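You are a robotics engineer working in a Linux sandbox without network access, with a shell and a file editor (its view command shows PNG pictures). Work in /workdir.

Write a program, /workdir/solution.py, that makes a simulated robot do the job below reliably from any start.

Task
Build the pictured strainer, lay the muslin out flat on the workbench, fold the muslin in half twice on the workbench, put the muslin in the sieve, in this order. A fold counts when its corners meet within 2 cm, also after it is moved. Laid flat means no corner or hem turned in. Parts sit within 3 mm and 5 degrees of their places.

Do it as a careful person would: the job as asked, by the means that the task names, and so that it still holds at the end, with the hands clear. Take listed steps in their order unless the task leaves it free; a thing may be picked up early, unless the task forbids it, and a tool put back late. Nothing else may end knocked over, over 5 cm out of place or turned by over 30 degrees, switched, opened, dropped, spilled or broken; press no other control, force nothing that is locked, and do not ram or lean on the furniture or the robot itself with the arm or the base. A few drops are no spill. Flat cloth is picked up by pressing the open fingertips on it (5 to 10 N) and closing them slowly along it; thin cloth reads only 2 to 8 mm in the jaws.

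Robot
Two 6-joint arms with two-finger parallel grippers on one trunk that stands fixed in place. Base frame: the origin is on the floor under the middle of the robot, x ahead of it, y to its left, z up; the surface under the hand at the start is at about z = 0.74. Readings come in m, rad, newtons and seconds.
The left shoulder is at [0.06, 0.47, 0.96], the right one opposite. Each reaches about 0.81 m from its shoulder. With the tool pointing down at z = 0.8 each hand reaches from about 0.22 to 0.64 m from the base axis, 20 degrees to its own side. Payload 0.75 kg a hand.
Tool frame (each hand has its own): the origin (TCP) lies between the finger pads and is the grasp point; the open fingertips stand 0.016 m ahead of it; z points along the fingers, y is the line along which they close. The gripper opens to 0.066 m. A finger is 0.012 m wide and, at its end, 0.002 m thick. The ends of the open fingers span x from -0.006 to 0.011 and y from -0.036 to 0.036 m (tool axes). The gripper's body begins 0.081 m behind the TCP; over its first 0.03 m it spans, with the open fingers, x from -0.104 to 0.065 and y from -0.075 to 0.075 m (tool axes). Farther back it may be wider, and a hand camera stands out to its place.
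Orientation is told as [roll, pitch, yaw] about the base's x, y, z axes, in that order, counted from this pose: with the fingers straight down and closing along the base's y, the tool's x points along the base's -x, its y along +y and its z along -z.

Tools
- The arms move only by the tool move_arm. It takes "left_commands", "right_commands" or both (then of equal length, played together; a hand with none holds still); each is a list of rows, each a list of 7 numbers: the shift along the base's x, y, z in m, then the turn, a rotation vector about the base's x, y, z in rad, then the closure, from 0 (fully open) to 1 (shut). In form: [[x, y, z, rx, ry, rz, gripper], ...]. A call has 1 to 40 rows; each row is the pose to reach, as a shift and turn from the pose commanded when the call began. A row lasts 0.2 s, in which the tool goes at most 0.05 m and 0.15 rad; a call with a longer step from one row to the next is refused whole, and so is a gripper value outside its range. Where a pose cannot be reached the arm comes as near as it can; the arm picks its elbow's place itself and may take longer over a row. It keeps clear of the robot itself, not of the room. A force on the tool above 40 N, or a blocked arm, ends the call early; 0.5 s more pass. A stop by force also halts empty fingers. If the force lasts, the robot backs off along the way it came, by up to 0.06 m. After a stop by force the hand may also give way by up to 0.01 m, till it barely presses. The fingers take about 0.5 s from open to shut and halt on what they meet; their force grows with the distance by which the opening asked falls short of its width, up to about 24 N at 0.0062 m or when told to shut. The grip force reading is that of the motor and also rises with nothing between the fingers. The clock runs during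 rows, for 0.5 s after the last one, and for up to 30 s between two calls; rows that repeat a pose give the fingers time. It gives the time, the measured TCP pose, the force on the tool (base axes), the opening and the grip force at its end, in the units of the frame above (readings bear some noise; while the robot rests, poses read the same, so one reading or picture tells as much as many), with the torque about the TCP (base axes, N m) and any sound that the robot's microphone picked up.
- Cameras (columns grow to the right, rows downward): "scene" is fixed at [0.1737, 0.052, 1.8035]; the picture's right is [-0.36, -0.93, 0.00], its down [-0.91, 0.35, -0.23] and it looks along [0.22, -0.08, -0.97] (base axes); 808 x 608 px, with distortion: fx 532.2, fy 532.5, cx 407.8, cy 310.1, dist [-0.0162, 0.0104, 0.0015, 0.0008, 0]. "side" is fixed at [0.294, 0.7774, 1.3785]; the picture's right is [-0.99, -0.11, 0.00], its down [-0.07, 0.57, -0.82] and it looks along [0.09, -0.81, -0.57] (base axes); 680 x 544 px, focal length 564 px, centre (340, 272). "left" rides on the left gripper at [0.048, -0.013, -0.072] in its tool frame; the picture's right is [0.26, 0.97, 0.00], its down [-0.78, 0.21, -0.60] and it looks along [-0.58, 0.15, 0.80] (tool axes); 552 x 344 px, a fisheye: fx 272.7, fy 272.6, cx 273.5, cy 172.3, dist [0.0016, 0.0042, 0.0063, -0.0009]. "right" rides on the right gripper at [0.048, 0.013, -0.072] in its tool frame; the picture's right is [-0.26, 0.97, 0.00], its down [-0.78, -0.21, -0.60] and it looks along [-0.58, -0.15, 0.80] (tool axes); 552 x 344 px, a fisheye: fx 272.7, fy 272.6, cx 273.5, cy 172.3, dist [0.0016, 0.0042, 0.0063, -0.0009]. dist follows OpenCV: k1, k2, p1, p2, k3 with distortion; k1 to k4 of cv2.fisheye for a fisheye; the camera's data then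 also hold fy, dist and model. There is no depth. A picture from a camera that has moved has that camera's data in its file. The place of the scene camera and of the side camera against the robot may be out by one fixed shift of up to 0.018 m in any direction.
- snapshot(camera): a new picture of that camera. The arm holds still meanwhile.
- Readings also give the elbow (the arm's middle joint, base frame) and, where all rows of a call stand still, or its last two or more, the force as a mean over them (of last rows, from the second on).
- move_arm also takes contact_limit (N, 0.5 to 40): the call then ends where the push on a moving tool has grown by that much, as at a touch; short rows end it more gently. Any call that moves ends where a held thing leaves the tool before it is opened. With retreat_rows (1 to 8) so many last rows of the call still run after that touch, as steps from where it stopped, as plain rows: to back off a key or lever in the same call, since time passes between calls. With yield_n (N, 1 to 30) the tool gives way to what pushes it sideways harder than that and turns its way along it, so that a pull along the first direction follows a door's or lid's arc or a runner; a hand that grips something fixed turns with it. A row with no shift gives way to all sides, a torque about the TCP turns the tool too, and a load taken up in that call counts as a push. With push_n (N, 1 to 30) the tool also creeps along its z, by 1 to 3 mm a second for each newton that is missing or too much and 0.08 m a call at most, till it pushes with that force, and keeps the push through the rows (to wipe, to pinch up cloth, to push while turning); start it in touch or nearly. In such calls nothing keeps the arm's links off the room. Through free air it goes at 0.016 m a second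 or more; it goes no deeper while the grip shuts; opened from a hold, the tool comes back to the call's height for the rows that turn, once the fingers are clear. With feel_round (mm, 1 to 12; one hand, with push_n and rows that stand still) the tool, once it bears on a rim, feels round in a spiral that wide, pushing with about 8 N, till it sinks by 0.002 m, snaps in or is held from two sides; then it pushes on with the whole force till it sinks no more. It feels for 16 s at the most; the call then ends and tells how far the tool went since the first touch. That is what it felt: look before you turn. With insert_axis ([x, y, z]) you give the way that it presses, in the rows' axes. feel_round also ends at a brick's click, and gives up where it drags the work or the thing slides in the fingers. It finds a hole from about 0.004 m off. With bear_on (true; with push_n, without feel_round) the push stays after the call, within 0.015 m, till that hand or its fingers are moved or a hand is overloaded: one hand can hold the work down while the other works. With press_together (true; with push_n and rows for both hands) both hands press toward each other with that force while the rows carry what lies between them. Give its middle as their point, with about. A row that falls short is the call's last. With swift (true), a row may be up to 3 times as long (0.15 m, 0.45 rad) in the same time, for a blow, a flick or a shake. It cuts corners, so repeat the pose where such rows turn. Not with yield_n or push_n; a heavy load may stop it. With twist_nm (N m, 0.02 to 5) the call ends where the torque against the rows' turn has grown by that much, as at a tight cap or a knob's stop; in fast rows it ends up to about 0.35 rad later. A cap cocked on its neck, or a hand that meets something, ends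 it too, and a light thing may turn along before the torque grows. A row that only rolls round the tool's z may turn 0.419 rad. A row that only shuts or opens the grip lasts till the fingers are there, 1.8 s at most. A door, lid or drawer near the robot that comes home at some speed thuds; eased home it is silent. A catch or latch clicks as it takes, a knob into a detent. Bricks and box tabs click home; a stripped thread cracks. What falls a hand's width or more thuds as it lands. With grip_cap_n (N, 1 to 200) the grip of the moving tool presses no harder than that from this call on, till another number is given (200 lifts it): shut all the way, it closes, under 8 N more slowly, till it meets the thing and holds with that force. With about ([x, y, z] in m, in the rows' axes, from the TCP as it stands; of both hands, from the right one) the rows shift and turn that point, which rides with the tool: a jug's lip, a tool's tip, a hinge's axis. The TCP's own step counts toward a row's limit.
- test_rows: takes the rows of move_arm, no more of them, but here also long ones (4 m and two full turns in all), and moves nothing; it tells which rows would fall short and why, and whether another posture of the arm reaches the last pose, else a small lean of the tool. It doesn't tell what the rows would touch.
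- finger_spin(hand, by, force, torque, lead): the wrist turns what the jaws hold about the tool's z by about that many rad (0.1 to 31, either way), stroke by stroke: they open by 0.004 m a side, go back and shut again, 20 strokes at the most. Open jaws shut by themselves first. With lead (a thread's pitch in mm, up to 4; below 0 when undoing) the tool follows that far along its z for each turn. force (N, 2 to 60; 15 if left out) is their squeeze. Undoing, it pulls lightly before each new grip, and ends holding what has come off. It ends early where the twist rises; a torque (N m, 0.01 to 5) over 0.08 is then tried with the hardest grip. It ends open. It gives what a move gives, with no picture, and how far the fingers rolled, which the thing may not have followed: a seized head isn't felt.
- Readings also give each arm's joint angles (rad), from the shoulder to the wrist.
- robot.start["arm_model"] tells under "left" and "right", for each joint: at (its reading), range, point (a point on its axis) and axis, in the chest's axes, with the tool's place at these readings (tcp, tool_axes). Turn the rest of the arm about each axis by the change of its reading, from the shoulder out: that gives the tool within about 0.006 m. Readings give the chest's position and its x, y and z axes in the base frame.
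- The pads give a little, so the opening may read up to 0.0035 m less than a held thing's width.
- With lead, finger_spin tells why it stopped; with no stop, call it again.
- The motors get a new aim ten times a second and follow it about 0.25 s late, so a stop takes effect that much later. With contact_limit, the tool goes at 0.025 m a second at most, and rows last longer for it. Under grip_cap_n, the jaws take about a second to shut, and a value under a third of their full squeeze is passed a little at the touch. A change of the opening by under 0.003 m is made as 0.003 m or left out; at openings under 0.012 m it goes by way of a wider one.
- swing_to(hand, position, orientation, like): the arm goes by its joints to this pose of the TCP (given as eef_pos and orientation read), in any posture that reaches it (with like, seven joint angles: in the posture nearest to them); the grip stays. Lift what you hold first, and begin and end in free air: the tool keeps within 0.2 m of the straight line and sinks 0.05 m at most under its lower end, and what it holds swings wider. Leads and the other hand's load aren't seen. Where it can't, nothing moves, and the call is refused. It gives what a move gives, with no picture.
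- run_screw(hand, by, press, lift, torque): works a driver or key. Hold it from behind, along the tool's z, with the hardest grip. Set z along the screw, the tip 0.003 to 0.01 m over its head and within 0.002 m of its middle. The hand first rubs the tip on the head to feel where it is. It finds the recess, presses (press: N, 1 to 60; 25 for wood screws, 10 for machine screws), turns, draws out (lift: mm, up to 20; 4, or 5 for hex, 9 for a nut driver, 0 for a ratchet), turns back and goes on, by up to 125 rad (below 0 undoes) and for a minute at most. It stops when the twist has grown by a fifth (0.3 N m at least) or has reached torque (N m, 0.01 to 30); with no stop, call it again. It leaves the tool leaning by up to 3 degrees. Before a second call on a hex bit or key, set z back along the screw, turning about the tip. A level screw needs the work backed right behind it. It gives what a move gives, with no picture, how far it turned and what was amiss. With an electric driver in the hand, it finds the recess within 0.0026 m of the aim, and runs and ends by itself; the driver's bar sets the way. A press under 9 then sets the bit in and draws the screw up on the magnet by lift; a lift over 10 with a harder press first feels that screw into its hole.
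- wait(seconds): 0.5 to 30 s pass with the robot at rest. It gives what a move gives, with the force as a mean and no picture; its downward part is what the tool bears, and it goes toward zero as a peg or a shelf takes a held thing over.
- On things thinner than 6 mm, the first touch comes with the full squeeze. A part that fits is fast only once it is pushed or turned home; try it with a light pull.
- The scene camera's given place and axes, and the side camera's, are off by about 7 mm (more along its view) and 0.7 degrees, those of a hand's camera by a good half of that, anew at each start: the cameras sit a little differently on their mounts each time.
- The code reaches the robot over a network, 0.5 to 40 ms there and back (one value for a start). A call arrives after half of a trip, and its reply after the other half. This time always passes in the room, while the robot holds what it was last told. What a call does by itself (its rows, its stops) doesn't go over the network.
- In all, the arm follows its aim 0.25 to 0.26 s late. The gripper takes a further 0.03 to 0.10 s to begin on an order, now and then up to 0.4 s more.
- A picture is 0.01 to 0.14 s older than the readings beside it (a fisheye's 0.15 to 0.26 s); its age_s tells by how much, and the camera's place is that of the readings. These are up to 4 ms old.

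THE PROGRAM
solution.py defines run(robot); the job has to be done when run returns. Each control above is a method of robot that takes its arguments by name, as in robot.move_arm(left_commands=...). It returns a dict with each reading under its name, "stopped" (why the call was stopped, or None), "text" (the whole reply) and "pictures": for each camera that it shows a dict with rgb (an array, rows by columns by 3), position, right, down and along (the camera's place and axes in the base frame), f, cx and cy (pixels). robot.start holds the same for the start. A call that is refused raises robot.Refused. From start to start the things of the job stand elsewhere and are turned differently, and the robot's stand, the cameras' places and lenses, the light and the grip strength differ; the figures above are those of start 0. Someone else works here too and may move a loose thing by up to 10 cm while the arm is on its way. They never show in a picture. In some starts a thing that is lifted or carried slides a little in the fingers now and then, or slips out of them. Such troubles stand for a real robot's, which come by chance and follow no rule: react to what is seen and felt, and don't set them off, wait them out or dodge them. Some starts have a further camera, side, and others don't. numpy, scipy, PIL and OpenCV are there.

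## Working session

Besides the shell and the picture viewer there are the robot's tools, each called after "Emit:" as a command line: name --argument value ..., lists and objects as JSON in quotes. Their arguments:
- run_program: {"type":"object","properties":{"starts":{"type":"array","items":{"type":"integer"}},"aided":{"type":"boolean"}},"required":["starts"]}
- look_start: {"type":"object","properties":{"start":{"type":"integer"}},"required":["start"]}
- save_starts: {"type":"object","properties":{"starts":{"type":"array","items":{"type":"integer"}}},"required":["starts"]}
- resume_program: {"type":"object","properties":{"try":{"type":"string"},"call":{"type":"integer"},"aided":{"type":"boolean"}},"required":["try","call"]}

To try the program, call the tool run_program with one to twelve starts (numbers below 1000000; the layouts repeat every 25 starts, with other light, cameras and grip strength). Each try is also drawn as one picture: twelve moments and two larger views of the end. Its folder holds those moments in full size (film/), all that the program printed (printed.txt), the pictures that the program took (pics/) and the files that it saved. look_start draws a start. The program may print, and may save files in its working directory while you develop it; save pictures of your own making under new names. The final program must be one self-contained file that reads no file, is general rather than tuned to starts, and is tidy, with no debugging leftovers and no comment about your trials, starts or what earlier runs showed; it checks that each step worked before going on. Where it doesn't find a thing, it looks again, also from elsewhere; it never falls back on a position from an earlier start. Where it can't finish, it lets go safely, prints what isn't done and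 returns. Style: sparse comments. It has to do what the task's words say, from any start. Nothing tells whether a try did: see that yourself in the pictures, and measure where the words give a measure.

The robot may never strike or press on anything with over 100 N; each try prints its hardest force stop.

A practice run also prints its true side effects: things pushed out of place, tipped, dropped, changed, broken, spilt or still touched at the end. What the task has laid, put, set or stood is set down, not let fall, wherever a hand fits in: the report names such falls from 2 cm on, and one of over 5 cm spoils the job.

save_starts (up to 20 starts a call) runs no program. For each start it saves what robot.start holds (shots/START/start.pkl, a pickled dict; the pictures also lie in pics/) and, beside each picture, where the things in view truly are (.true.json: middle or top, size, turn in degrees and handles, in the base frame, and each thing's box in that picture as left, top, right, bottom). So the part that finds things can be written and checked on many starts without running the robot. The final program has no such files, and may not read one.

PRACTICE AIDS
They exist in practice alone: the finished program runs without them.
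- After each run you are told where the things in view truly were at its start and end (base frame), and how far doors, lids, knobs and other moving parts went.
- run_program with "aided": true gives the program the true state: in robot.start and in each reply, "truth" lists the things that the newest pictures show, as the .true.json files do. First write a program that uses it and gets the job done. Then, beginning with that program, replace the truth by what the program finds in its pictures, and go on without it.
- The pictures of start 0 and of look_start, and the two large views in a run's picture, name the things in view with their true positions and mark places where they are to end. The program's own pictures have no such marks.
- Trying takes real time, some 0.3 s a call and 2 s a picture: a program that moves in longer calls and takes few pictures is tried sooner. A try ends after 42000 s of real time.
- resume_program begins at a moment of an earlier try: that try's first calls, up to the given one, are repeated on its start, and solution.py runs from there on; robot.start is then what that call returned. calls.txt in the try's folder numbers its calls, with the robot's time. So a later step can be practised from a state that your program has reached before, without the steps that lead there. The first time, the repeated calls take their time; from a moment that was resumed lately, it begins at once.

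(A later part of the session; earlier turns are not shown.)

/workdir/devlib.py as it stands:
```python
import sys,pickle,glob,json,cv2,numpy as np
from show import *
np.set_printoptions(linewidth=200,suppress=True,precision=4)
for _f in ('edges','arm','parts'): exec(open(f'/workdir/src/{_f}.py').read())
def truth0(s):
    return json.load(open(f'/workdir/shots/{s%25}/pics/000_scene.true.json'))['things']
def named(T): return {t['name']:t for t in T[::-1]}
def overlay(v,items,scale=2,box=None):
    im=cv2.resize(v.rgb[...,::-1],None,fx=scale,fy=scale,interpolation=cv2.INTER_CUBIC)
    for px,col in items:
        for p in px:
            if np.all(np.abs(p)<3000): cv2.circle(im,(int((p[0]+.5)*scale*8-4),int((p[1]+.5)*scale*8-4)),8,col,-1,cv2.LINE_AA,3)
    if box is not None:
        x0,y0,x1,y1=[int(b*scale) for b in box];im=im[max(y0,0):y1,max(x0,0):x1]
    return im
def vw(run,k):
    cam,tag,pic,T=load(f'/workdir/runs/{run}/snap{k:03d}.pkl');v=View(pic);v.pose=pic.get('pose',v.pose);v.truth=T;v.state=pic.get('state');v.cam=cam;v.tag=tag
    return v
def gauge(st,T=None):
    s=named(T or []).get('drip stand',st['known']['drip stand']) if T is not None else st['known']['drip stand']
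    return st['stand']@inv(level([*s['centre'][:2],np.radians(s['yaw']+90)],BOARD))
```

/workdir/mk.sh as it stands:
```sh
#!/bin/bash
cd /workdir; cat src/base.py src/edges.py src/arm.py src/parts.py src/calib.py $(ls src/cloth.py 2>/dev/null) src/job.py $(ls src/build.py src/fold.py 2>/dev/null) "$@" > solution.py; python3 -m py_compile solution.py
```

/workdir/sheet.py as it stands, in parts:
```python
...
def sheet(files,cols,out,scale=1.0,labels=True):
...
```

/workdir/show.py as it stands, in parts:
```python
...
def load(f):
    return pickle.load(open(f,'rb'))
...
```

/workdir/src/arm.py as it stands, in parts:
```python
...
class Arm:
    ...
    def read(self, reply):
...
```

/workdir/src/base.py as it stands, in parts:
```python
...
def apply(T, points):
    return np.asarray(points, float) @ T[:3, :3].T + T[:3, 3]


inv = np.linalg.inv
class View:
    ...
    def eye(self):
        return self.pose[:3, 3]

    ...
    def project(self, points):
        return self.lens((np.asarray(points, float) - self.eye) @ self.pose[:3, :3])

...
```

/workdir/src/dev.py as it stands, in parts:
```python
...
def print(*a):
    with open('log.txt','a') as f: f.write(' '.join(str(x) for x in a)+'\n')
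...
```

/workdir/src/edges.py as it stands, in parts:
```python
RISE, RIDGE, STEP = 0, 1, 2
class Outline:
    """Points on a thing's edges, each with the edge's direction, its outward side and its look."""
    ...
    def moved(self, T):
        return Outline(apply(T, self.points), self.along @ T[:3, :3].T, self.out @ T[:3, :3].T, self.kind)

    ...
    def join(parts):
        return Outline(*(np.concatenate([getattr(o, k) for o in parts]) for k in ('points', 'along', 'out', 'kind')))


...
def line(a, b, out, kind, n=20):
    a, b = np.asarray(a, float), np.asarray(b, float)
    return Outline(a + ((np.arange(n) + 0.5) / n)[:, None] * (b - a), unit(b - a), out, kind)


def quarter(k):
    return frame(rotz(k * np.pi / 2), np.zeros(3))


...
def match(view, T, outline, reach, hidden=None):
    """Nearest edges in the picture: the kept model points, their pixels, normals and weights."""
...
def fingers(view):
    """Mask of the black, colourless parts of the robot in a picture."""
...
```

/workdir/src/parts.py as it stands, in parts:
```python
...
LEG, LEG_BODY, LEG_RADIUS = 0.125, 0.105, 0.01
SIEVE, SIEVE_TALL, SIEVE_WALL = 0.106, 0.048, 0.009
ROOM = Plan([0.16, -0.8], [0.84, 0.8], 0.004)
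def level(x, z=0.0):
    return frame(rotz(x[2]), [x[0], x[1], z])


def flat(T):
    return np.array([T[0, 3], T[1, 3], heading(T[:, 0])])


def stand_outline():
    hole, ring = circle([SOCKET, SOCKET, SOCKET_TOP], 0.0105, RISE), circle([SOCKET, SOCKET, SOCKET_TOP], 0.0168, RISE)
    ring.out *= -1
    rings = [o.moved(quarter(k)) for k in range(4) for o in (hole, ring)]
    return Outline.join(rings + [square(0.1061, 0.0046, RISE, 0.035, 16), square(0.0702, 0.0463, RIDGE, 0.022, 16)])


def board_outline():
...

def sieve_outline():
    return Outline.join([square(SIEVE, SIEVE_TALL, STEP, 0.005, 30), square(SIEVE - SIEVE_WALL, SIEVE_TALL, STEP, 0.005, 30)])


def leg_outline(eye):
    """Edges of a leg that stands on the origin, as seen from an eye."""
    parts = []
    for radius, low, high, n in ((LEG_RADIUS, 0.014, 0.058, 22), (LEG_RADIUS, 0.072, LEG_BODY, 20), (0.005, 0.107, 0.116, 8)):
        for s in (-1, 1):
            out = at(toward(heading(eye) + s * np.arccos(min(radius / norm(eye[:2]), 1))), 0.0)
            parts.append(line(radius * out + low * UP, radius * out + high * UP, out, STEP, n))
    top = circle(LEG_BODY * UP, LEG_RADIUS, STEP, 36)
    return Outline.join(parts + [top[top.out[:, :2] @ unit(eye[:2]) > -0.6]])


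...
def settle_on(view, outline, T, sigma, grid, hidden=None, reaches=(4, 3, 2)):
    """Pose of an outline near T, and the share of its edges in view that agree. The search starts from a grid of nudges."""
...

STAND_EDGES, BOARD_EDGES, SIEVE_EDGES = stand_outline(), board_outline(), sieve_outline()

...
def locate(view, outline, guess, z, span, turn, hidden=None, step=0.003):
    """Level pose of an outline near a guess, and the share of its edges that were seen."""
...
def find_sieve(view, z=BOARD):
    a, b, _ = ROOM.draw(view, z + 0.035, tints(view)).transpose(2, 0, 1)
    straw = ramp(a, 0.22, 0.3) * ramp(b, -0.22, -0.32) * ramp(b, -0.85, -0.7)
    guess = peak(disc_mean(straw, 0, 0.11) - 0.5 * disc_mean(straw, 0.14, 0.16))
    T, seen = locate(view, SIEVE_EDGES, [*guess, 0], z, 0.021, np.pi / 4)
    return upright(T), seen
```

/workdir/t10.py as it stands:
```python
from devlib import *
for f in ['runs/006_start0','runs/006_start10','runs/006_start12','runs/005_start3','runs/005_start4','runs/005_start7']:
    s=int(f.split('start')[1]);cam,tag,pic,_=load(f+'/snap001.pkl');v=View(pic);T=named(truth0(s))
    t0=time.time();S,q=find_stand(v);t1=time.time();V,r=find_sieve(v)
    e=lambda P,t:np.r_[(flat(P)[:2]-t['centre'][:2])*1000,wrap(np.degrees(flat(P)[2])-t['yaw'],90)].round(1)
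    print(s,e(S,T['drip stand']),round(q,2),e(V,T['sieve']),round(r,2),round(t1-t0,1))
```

View /workdir/v/a.png

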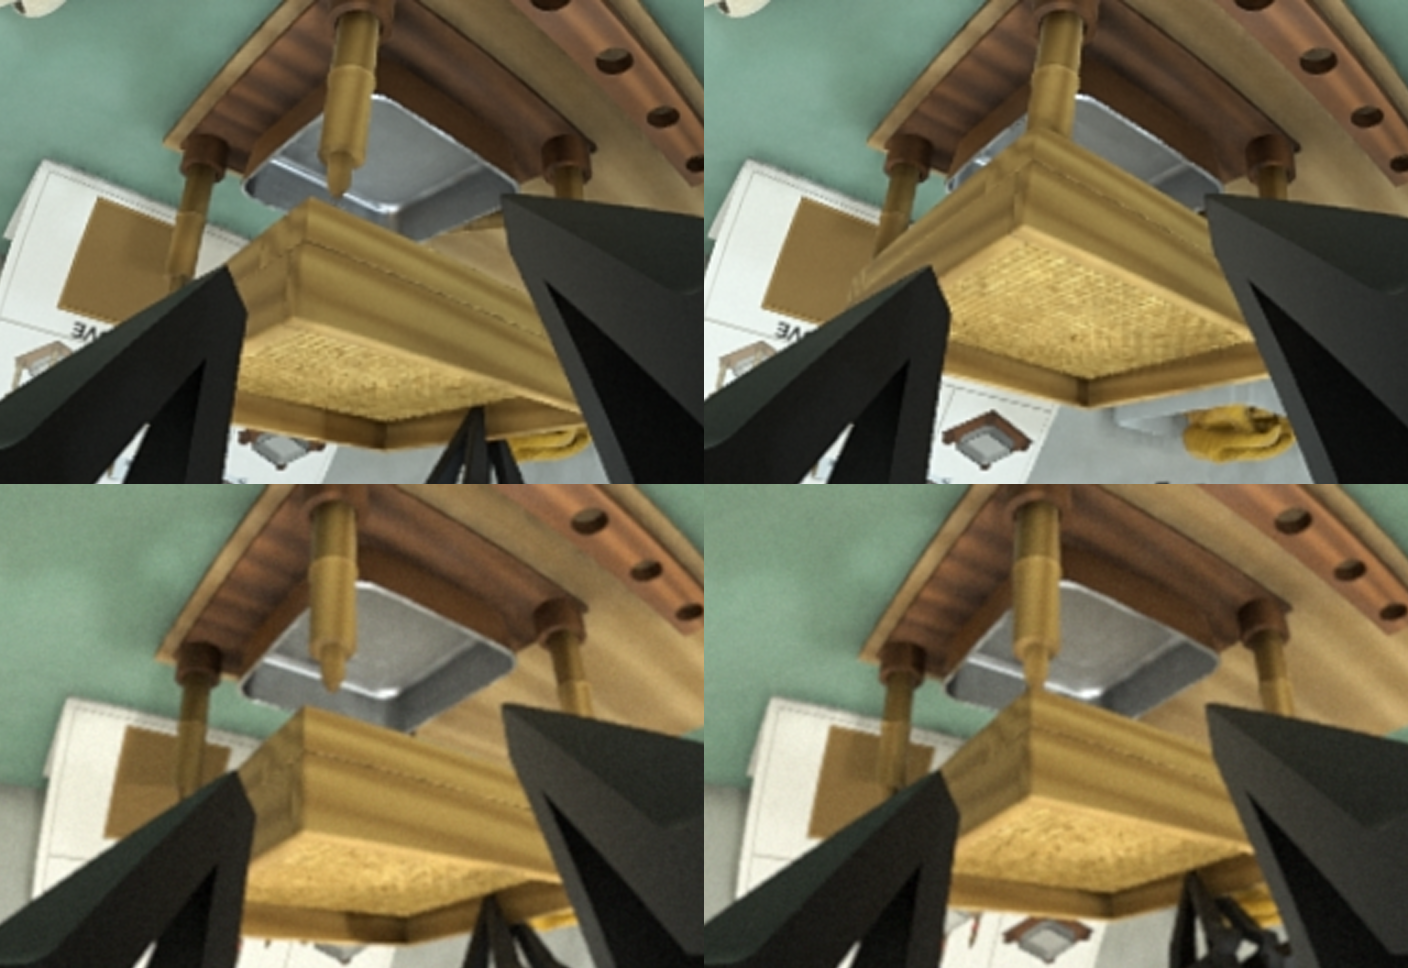

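```bash
cd /workdir; python3 - <<'E'
s=open('src/parts.py').read()
old=s[s.index("def sieve_outline():"):s.index("def leg_outline")]
new='''def sieve_outline(eye):
    """Edges of a sieve that stands on the origin, as seen from an eye."""
    parts, inner = [], SIEVE - SIEVE_WALL
    for k in range(4):
        out = apply(inv(quarter(k)), eye)[0]
        edges = [(SIEVE, SIEVE_TALL), (inner, SIEVE_TALL)] + [(SIEVE - 0.001, 0.0)] * int(out > SIEVE + 0.04)
        edges += [(inner, MESH)] * int(out < inner - 0.08)
        parts += [line([half, 0.005 - half, z], [half, half - 0.005, z], [1, 0, 0], STEP, 30).moved(quarter(k)) for half, z in edges]
    return Outline.join(parts)


'''
s=s.replace(old,new).replace("SIEVE, SIEVE_TALL, SIEVE_WALL = 0.106, 0.048, 0.009","SIEVE, SIEVE_TALL, SIEVE_WALL, MESH = 0.1065, 0.048, 0.009, 0.024")
s=s.replace("STAND_EDGES, BOARD_EDGES, SIEVE_EDGES = stand_outline(), board_outline(), sieve_outline()","STAND_EDGES, BOARD_EDGES = stand_outline(), board_outline()")
s=s.replace('''    T, seen = locate(view, SIEVE_EDGES, [*guess, 0], z, 0.021, np.pi / 4)
''','''    T = level([*guess, 0], z)
    for span, turn in ((0.021, np.pi / 4), (0.012, 0.06)):
        T, seen = locate(view, sieve_outline(apply(inv(T), view.eye)), flat(T), z, span, turn, step=span / 7)
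''')
open('src/parts.py','w').write(s)
E
python3 t10.py; python3 - <<'E'
from devlib import *
ims=[]
for run,k in(('011_start0',65),('011_start3',52),('011_start0',66),('011_start3',48)):
    v=vw(run,k);t=[t for t in v.truth if t['name']=='sieve' and 'centre' in t][0];st=load(f'runs/{run}/state.pkl')
    T=gauge(st)@level([*t['centre'][:2],np.radians(t['yaw'])],t['centre'][2]-.024);M=sieve_outline(apply(inv(T),v.eye))
    T,seen=settle_on(v,M,T,[.003]*3+[.02]*3,[(0,1)]*6,fingers(v),(4,3,2));f=match(v,inv(v.pose)@T,M,1.5,fingers(v));c=v.project(apply(T,[0,0,.02]))
    print(v.cam,seen)
    ims.append(overlay(v,[(v.project(apply(T,M.points)),(0,0,255)),(f[1],(0,255,0))],3,(c[0]-115,c[1]-85,c[0]+115,c[1]+85)))
sheet(ims,2,'v/a.png',1,False)
E
```

```text
0 [-2.8  1.2  0.2] 0.92 [-0.1  2.4 -0.5] 0.95 0.5
10 [-0.8 -4.9  1. ] 0.73 [-4.8 -4.6  1. ] 0.77 0.4
12 [ -7.9 -22.4  -0.4] 0.92 [ -8.1 -22.7  -0.5] 0.94 0.4
3 [ 2.5 -4.4  0.7] 0.91 [-0.  -2.7  0.8] 0.96 0.4
4 [8.8 2.5 0.1] 0.92 [ 6.5 -0.6 -0.1] 0.73 0.4
7 [ 8.5 -5.2  0.4] 0.89 [ 8.9 -2.8 -0. ] 0.97 0.4
right 0.7379912663755459
right 0.507177033492823
scene 0.9333333333333333
scene 0.9696969696969697
```

View /workdir/v/a.png

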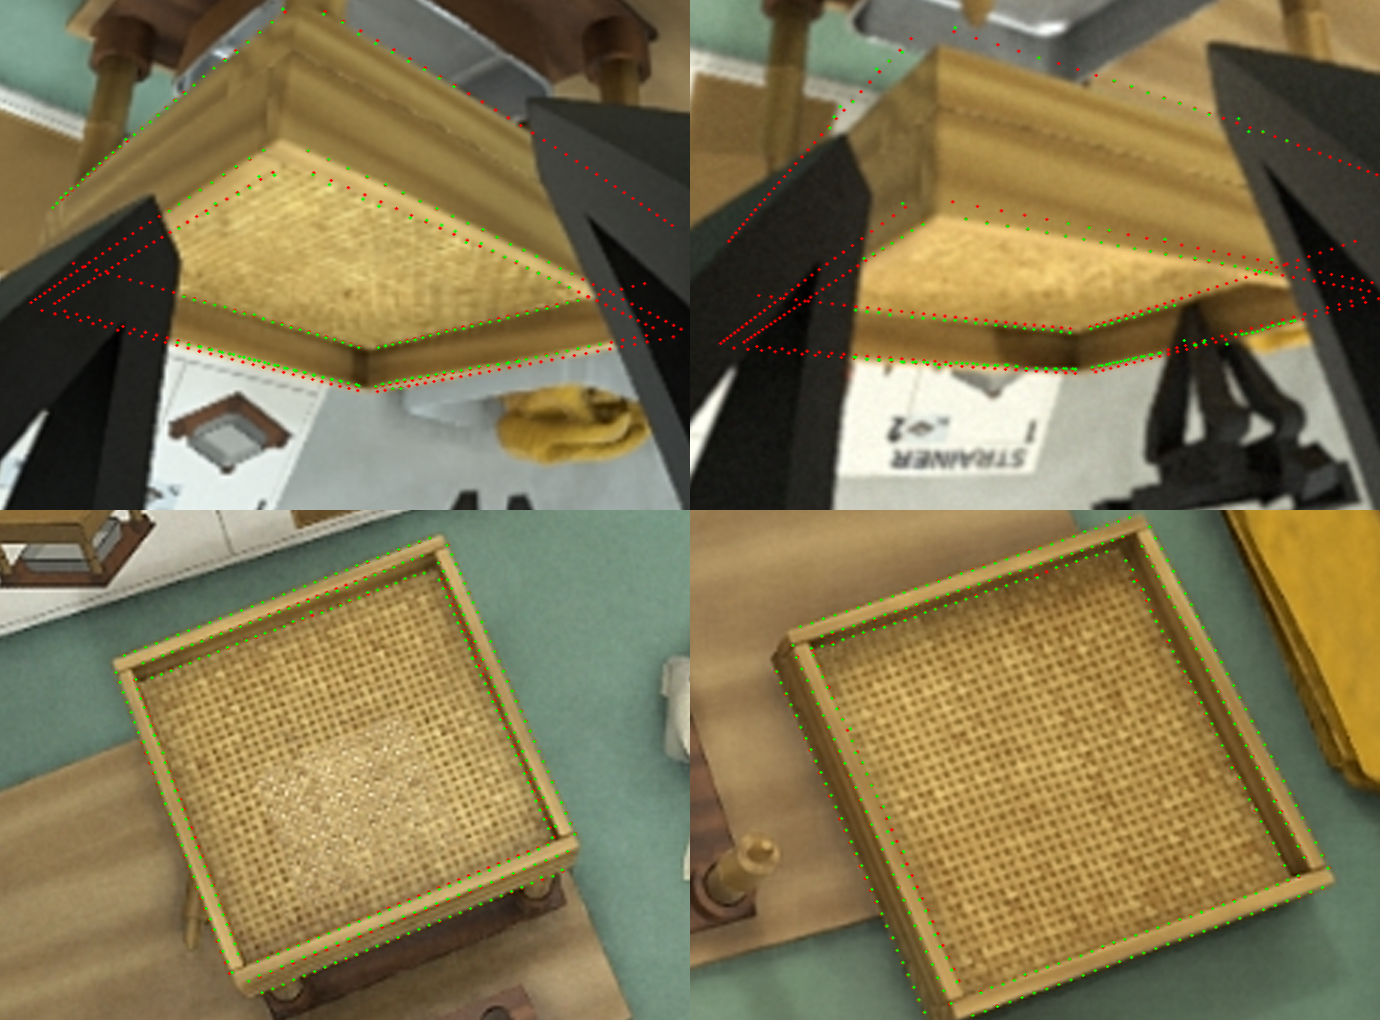

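```bash
cd /workdir && ls && wc -l src/*.py && cat src/base.py src/edges.py
```

```text
__pycache__
big.pkl
cal_res.pkl
cal_res2.pkl
devlib.py
lg.sh
mk.sh
pics
runs
sheet.py
shots
show.py
solution.py
src
start0
t1.py
t10.py
t11.py
t12.py
t13.py
t14.py
t15.py
t2.py
t3.py
t4.py
t5.py
t6.py
t7.py
t8.py
t9.py
v
  263 src/arm.py
   62 src/arm0.py
  159 src/base.py
  213 src/build.py
  124 src/calib.py
   57 src/dev.py
  177 src/edges.py
   34 src/exp1.py
   24 src/exp2.py
   18 src/exp3.py
   16 src/exp4.py
   13 src/exp5.py
   20 src/exp6.py
   39 src/job.py
  147 src/parts.py
 1366 total
import time

import cv2
import numpy as np
from scipy import ndimage, optimize
from scipy.spatial.transform import Rotation

BENCH = 0.74
TIP = 0.016
GAPE = 0.066
UP = np.array([0.0, 0.0, 1.0])
DOWN = np.diag([-1.0, 1.0, -1.0])


class Failure(Exception):
    pass


def unit(v):
    v = np.asarray(v, float)
    return v / np.maximum(np.linalg.norm(v, axis=-1, keepdims=True), 1e-12)


def norm(v):
    return np.linalg.norm(v, axis=-1)


def rot(v):
    return Rotation.from_rotvec(v).as_matrix()


def rotvec(R):
    return Rotation.from_matrix(R).as_rotvec()


def rotz(a):
    return rot([0.0, 0.0, a])


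def wrap(a, period=2 * np.pi):
    return (a + period / 2) % period - period / 2


def heading(v):
    return np.arctan2(v[1], v[0])


def toward(a):
    return np.array([np.cos(a), np.sin(a)])


def at(xy, z):
    xy = np.asarray(xy, float)
    return np.concatenate([xy[..., :2], np.broadcast_to(z, xy.shape[:-1])[..., None]], -1)


def frame(R, p):
    T = np.eye(4)
    T[:3, :3], T[:3, 3] = R, p
    return T


def apply(T, points):
    return np.asarray(points, float) @ T[:3, :3].T + T[:3, 3]


inv = np.linalg.inv


class View:
    """A picture with its lens and its camera's pose."""

    def __init__(self, data):
        self.rgb = np.ascontiguousarray(data['rgb'])
        self.h, self.w = self.rgb.shape[:2]
        axes = np.array([data['right'], data['down'], data['along']], float).T
        self.pose = frame(Rotation.from_matrix(axes).as_matrix(), data['position'])
        self.f = np.array([data['f'], data.get('fy', data['f'])], float)
        self.c = np.array([data['cx'], data['cy']], float)
        self.fisheye = data.get('model') == 'fisheye'
        self.dist = np.asarray(data.get('dist', np.zeros(5)), float)

    @property
    def eye(self):
        return self.pose[:3, 3]

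    def _bend(self, xy):
        k1, k2, p1, p2, k3 = self.dist
        x, y = xy[..., 0], xy[..., 1]
        r2 = np.minimum(x * x + y * y, 2.0)
        g = 1 + r2 * (k1 + r2 * (k2 + r2 * k3))
        return np.stack([x * g + 2 * p1 * x * y + p2 * (r2 + 2 * x * x),
                         y * g + p1 * (r2 + 2 * y * y) + 2 * p2 * x * y], -1)

    def _gain(self, angle):
        a, k = angle * angle, self.dist
        return 1 + a * (k[0] + a * (k[1] + a * (k[2] + a * k[3])))

    def lens(self, q):
        if self.fisheye:
            r = np.maximum(np.hypot(q[..., 0], q[..., 1]), 1e-9)
            angle = np.minimum(np.arctan2(r, q[..., 2]), 1.6)
            xy = q[..., :2] * (angle * self._gain(angle) / r)[..., None]
        else:
            xy = self._bend(q[..., :2] / np.maximum(q[..., 2:], 1e-3))
        return xy * self.f + self.c

    def project(self, points):
        return self.lens((np.asarray(points, float) - self.eye) @ self.pose[:3, :3])

    def rays(self, pixels):
        seen = (np.asarray(pixels, float) - self.c) / self.f
        if self.fisheye:
            r = np.maximum(norm(seen), 1e-9)
            angle = r
            for _ in range(6):
                angle = r / self._gain(angle)
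            q = np.concatenate([seen * (np.sin(angle) / r)[..., None], np.cos(angle)[..., None]], -1)
        else:
            xy = seen
            for _ in range(6):
                xy = xy + seen - self._bend(xy)
            q = unit(at(xy, 1.0))
        return q @ self.pose[:3, :3].T

    def ground(self, pixels, z):
        d = self.rays(pixels)
        return self.eye + d * ((z - self.eye[2]) / np.minimum(d[..., 2], -1e-3))[..., None]

    def inside(self, pixels, margin=2):
        u, v = pixels[..., 0], pixels[..., 1]
        return (u > margin) & (v > margin) & (u < self.w - 1 - margin) & (v < self.h - 1 - margin)


def sample(image, pixels, border=cv2.BORDER_REPLICATE):
    """Bilinear values of an image at a 2-d array of pixels."""
    pixels = np.asarray(pixels, np.float32)
    return cv2.remap(image, pixels, None, cv2.INTER_LINEAR, borderMode=border)


class Plan:
    """A raster over a level plane; rows run along -x and columns along -y."""

    def __init__(self, low, high, step):
        self.high, self.step = np.asarray(high, float), step
        self.shape = tuple(np.round((self.high - low) / step).astype(int))

    def world(self, cells):
        return self.high - np.asarray(cells, float)[..., ::-1] * self.step

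    def cell(self, xy):
        return ((self.high - np.asarray(xy, float)[..., :2]) / self.step)[..., ::-1]

    def grid(self):
        return self.world(np.stack(np.meshgrid(np.arange(self.shape[1]), np.arange(self.shape[0])), -1))

    def draw(self, view, z, image=None):
        image = view.rgb if image is None else image
        return sample(image, view.project(at(self.grid(), z)), cv2.BORDER_CONSTANT)


RISE, RIDGE, STEP = 0, 1, 2


class Outline:
    """Points on a thing's edges, each with the edge's direction, its outward side and its look."""

    def __init__(self, points, along, out, kind):
        self.points = np.asarray(points, float)
        self.along = np.broadcast_to(along, self.points.shape).astype(float)
        self.out = np.broadcast_to(out, self.points.shape).astype(float)
        self.kind = np.broadcast_to(kind, len(self.points)).copy()

    def __len__(self):
        return len(self.points)

    def __getitem__(self, keep):
        return Outline(self.points[keep], self.along[keep], self.out[keep], self.kind[keep])

    def moved(self, T):
        return Outline(apply(T, self.points), self.along @ T[:3, :3].T, self.out @ T[:3, :3].T, self.kind)

    @staticmethod
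    def join(parts):
        return Outline(*(np.concatenate([getattr(o, k) for o in parts]) for k in ('points', 'along', 'out', 'kind')))


def circle(centre, radius, kind, n=24):
    a = np.arange(n) * 2 * np.pi / n
    out = at(toward(a).T, 0.0)
    return Outline(np.asarray(centre) + radius * out, np.cross(UP, out), out, kind)


def line(a, b, out, kind, n=20):
    a, b = np.asarray(a, float), np.asarray(b, float)
    return Outline(a + ((np.arange(n) + 0.5) / n)[:, None] * (b - a), unit(b - a), out, kind)


def quarter(k):
    return frame(rotz(k * np.pi / 2), np.zeros(3))


def square(half, z, kind, trim=0.0, n=20):
    side = line([half, trim - half, z], [half, half - trim, z], [1, 0, 0], kind, n)
    return Outline.join([side.moved(quarter(k)) for k in range(4)])


def shade(view):
    """The picture in smoothed log colour, so that edges count alike in light and shadow."""
    if not hasattr(view, 'log'):
        view.log = np.log(cv2.GaussianBlur(view.rgb.astype(np.float32), (0, 0), 0.7) + 24)
    return view.log


def trace(view, T, outline):
    """Pixels and outward picture normals of an outline whose pose in the camera is T."""
    q = apply(T, outline.points)
    px = view.lens(q)
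    t = unit(view.lens(q + 1e-3 * outline.along @ T[:3, :3].T) - px)
    n = t[:, ::-1] * [1, -1]
    side = np.sum((view.lens(q + 1e-3 * outline.out @ T[:3, :3].T) - px) * n, -1)
    return px, n * np.where(side < 0, -1, 1)[:, None], view.inside(px, 3) & (q[:, 2] > 0.01)


def response(view, px, n, kind, offsets):
    """How well each offset along the normals looks like the edge's kind."""
    t = n[:, ::-1] * [1, -1]

    def colour(shift):
        where = px[:, None] + (offsets + shift)[None, :, None] * n[:, None]
        return sum(sample(shade(view), where + s * t[:, None]) for s in (-1.0, 0.0, 1.0)) / 3

    step = colour(1.0) - colour(-1.0)
    out = np.where((kind == RISE)[:, None], step[..., :2].mean(-1),
                   np.sqrt(np.mean(step ** 2, -1) + 4 * np.var(step, -1)))
    if np.any(kind == RIDGE):
        mid = colour(0.0)[..., 1:].mean(-1)
        ridge = mid - 0.5 * (colour(-2.2) + colour(2.2))[..., 1:].mean(-1)
        out = np.where((kind == RIDGE)[:, None], ridge, out)
    return np.maximum(out, 0.0)


def match(view, T, outline, reach, hidden=None):
    """Nearest edges in the picture: the kept model points, their pixels, normals and weights."""
    px, n, ok = trace(view, T, outline)
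    if hidden is not None:
        ok &= sample(hidden, px[None])[0] == 0
    if not ok.any():
        return outline.points[ok], px[ok], n[ok], np.zeros(0)
    outline, px, n = outline[ok], px[ok], n[ok]
    offsets = np.arange(-reach - 0.5, reach + 0.51, 0.5)
    r = response(view, px, n, outline.kind, offsets)
    peak = (r[:, 1:-1] >= r[:, :-2]) & (r[:, 1:-1] >= r[:, 2:])
    best = 1 + np.argmax(np.sqrt(r[:, 1:-1]) * peak * np.exp(-0.4 * (offsets[1:-1] / reach) ** 2), 1)
    i = np.arange(len(px))
    a, b, c = r[i, best - 1], r[i, best], r[i, best + 1]
    shift = offsets[best] + 0.25 * np.clip((c - a) / np.maximum(2 * b - a - c, 1e-6), -1, 1)
    weight = np.clip((b - 0.02) / 0.1, 0, 1) * peak.any(1)
    ok = weight > 0
    return outline.points[ok], (px + shift[:, None] * n)[ok], n[ok], weight[ok]


def misfit(view, T, found):
    points, px, n, _ = found
    return np.sum((view.lens(apply(T, points)) - px) * n, -1)


def nudge(x):
    return frame(rot(x[3:6]), x[:3])


def solve(residual, x, sigma, weight, scale, rounds=4):
    """Robust Gauss-Newton steps with a prior of spread sigma about zero; gives x and its covariance."""
    x, prior = np.array(x, float), np.diag(1 / np.asarray(sigma, float) ** 2)
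    for _ in range(rounds):
        r = residual(x)
        J = np.stack([(residual(x + d) - r) / 1e-6 for d in np.eye(len(x)) * 1e-6], -1)
        w = weight / (1 + (r / scale) ** 2) ** 2
        H = J.T @ (J * w[:, None]) + prior
        x -= np.linalg.solve(H, J.T @ (w * r) + prior @ x)
    return x, inv(H)


def refine(sights, x, sigma, reaches=(5, 3, 2)):
    """Fits x to edges. A sight is (view, outline, hidden mask, function of x giving the outline's pose in the camera).

    Gives x, its covariance, and for each sight the matches that agree with the fit.
    """
    for reach in reaches:
        found = [match(view, pose(x), outline, reach, hidden) for view, outline, hidden, pose in sights]

        def residual(y):
            return np.concatenate([misfit(s[0], s[3](y), f) for s, f in zip(sights, found)])

        x, cov = solve(residual, x, sigma, np.concatenate([f[3] for f in found]), 0.4 * reach + 0.2, 3)
    good = [np.abs(misfit(s[0], s[3](x), f)) < 1.0 for s, f in zip(sights, found)]
    return x, cov, [tuple(a[g] for a in f) for f, g in zip(found, good)]


def sweep(view, poses, outline, hidden=None):
    """Edge scores of an outline for many poses in the camera."""
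    if not hasattr(view, 'slopes'):
        soft = cv2.GaussianBlur(shade(view), (0, 0), 1.3)
        grey = soft[..., :2].mean(-1)
        blue = soft[..., 1:].mean(-1)
        ridge = cv2.GaussianBlur(np.maximum(blue - cv2.GaussianBlur(blue, (0, 0), 2.5), 0), (0, 0), 0.8)
        layers = (grey, soft[..., 0] - soft[..., 1], soft[..., 2] - soft[..., 1])
        view.slopes = np.dstack([cv2.Sobel(c, -1, *d) / 4 for c in layers for d in ((1, 0), (0, 1))] + [ridge])
    slopes = view.slopes if hidden is None else view.slopes * (hidden == 0)[..., None]
    slopes = [np.ascontiguousarray(slopes[..., :4]), np.ascontiguousarray(slopes[..., 4:])]
    scores = []
    for k in range(0, len(poses), 500):
        T = np.asarray(poses[k:k + 500])
        turn = T[:, :3, :3].transpose(0, 2, 1)
        q = outline.points @ turn + T[:, None, :3, 3]
        px = view.lens(q)
        n = unit(view.lens(q + 1e-3 * outline.along @ turn) - px)[..., ::-1] * [1, -1]
        n *= np.sign(np.sum((view.lens(q + 1e-3 * outline.out @ turn) - px) * n, -1))[..., None]
        s = np.dstack([sample(layer, px, cv2.BORDER_CONSTANT) for layer in slopes])
        sx, sy, nx, ny = s[..., 0:6:2], s[..., 1:6:2], n[..., :1], n[..., 1:]
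        across, lengthwise = sx * nx + sy * ny, np.abs(sx * ny - sy * nx)
        r = np.where(outline.kind == RISE, across[..., 0] - 0.5 * lengthwise[..., 0], norm(across) - norm(lengthwise))
        r = np.where(outline.kind == RIDGE, 1.5 * s[..., 6], r)
        scores.append(np.clip(r, -0.03, 0.12).mean(1))
    return np.concatenate(scores)


def fingers(view):
    """Mask of the black, colourless parts of the robot in a picture."""
    rgb = cv2.GaussianBlur(view.rgb, (0, 0), 1.0).astype(np.float32)
    top = rgb.max(-1)
    dark = ((top < 85) & (rgb[..., 0] - rgb[..., 2] < 4 + 0.12 * top)).astype(np.uint8)
    labels, n = ndimage.label(cv2.morphologyEx(dark, cv2.MORPH_OPEN, np.ones((3, 3), np.uint8)))
    big = np.bincount(labels.ravel()) > 2500
    big[0] = False
    return cv2.dilate(big[labels].astype(np.uint8), np.ones((9, 9), np.uint8))
```

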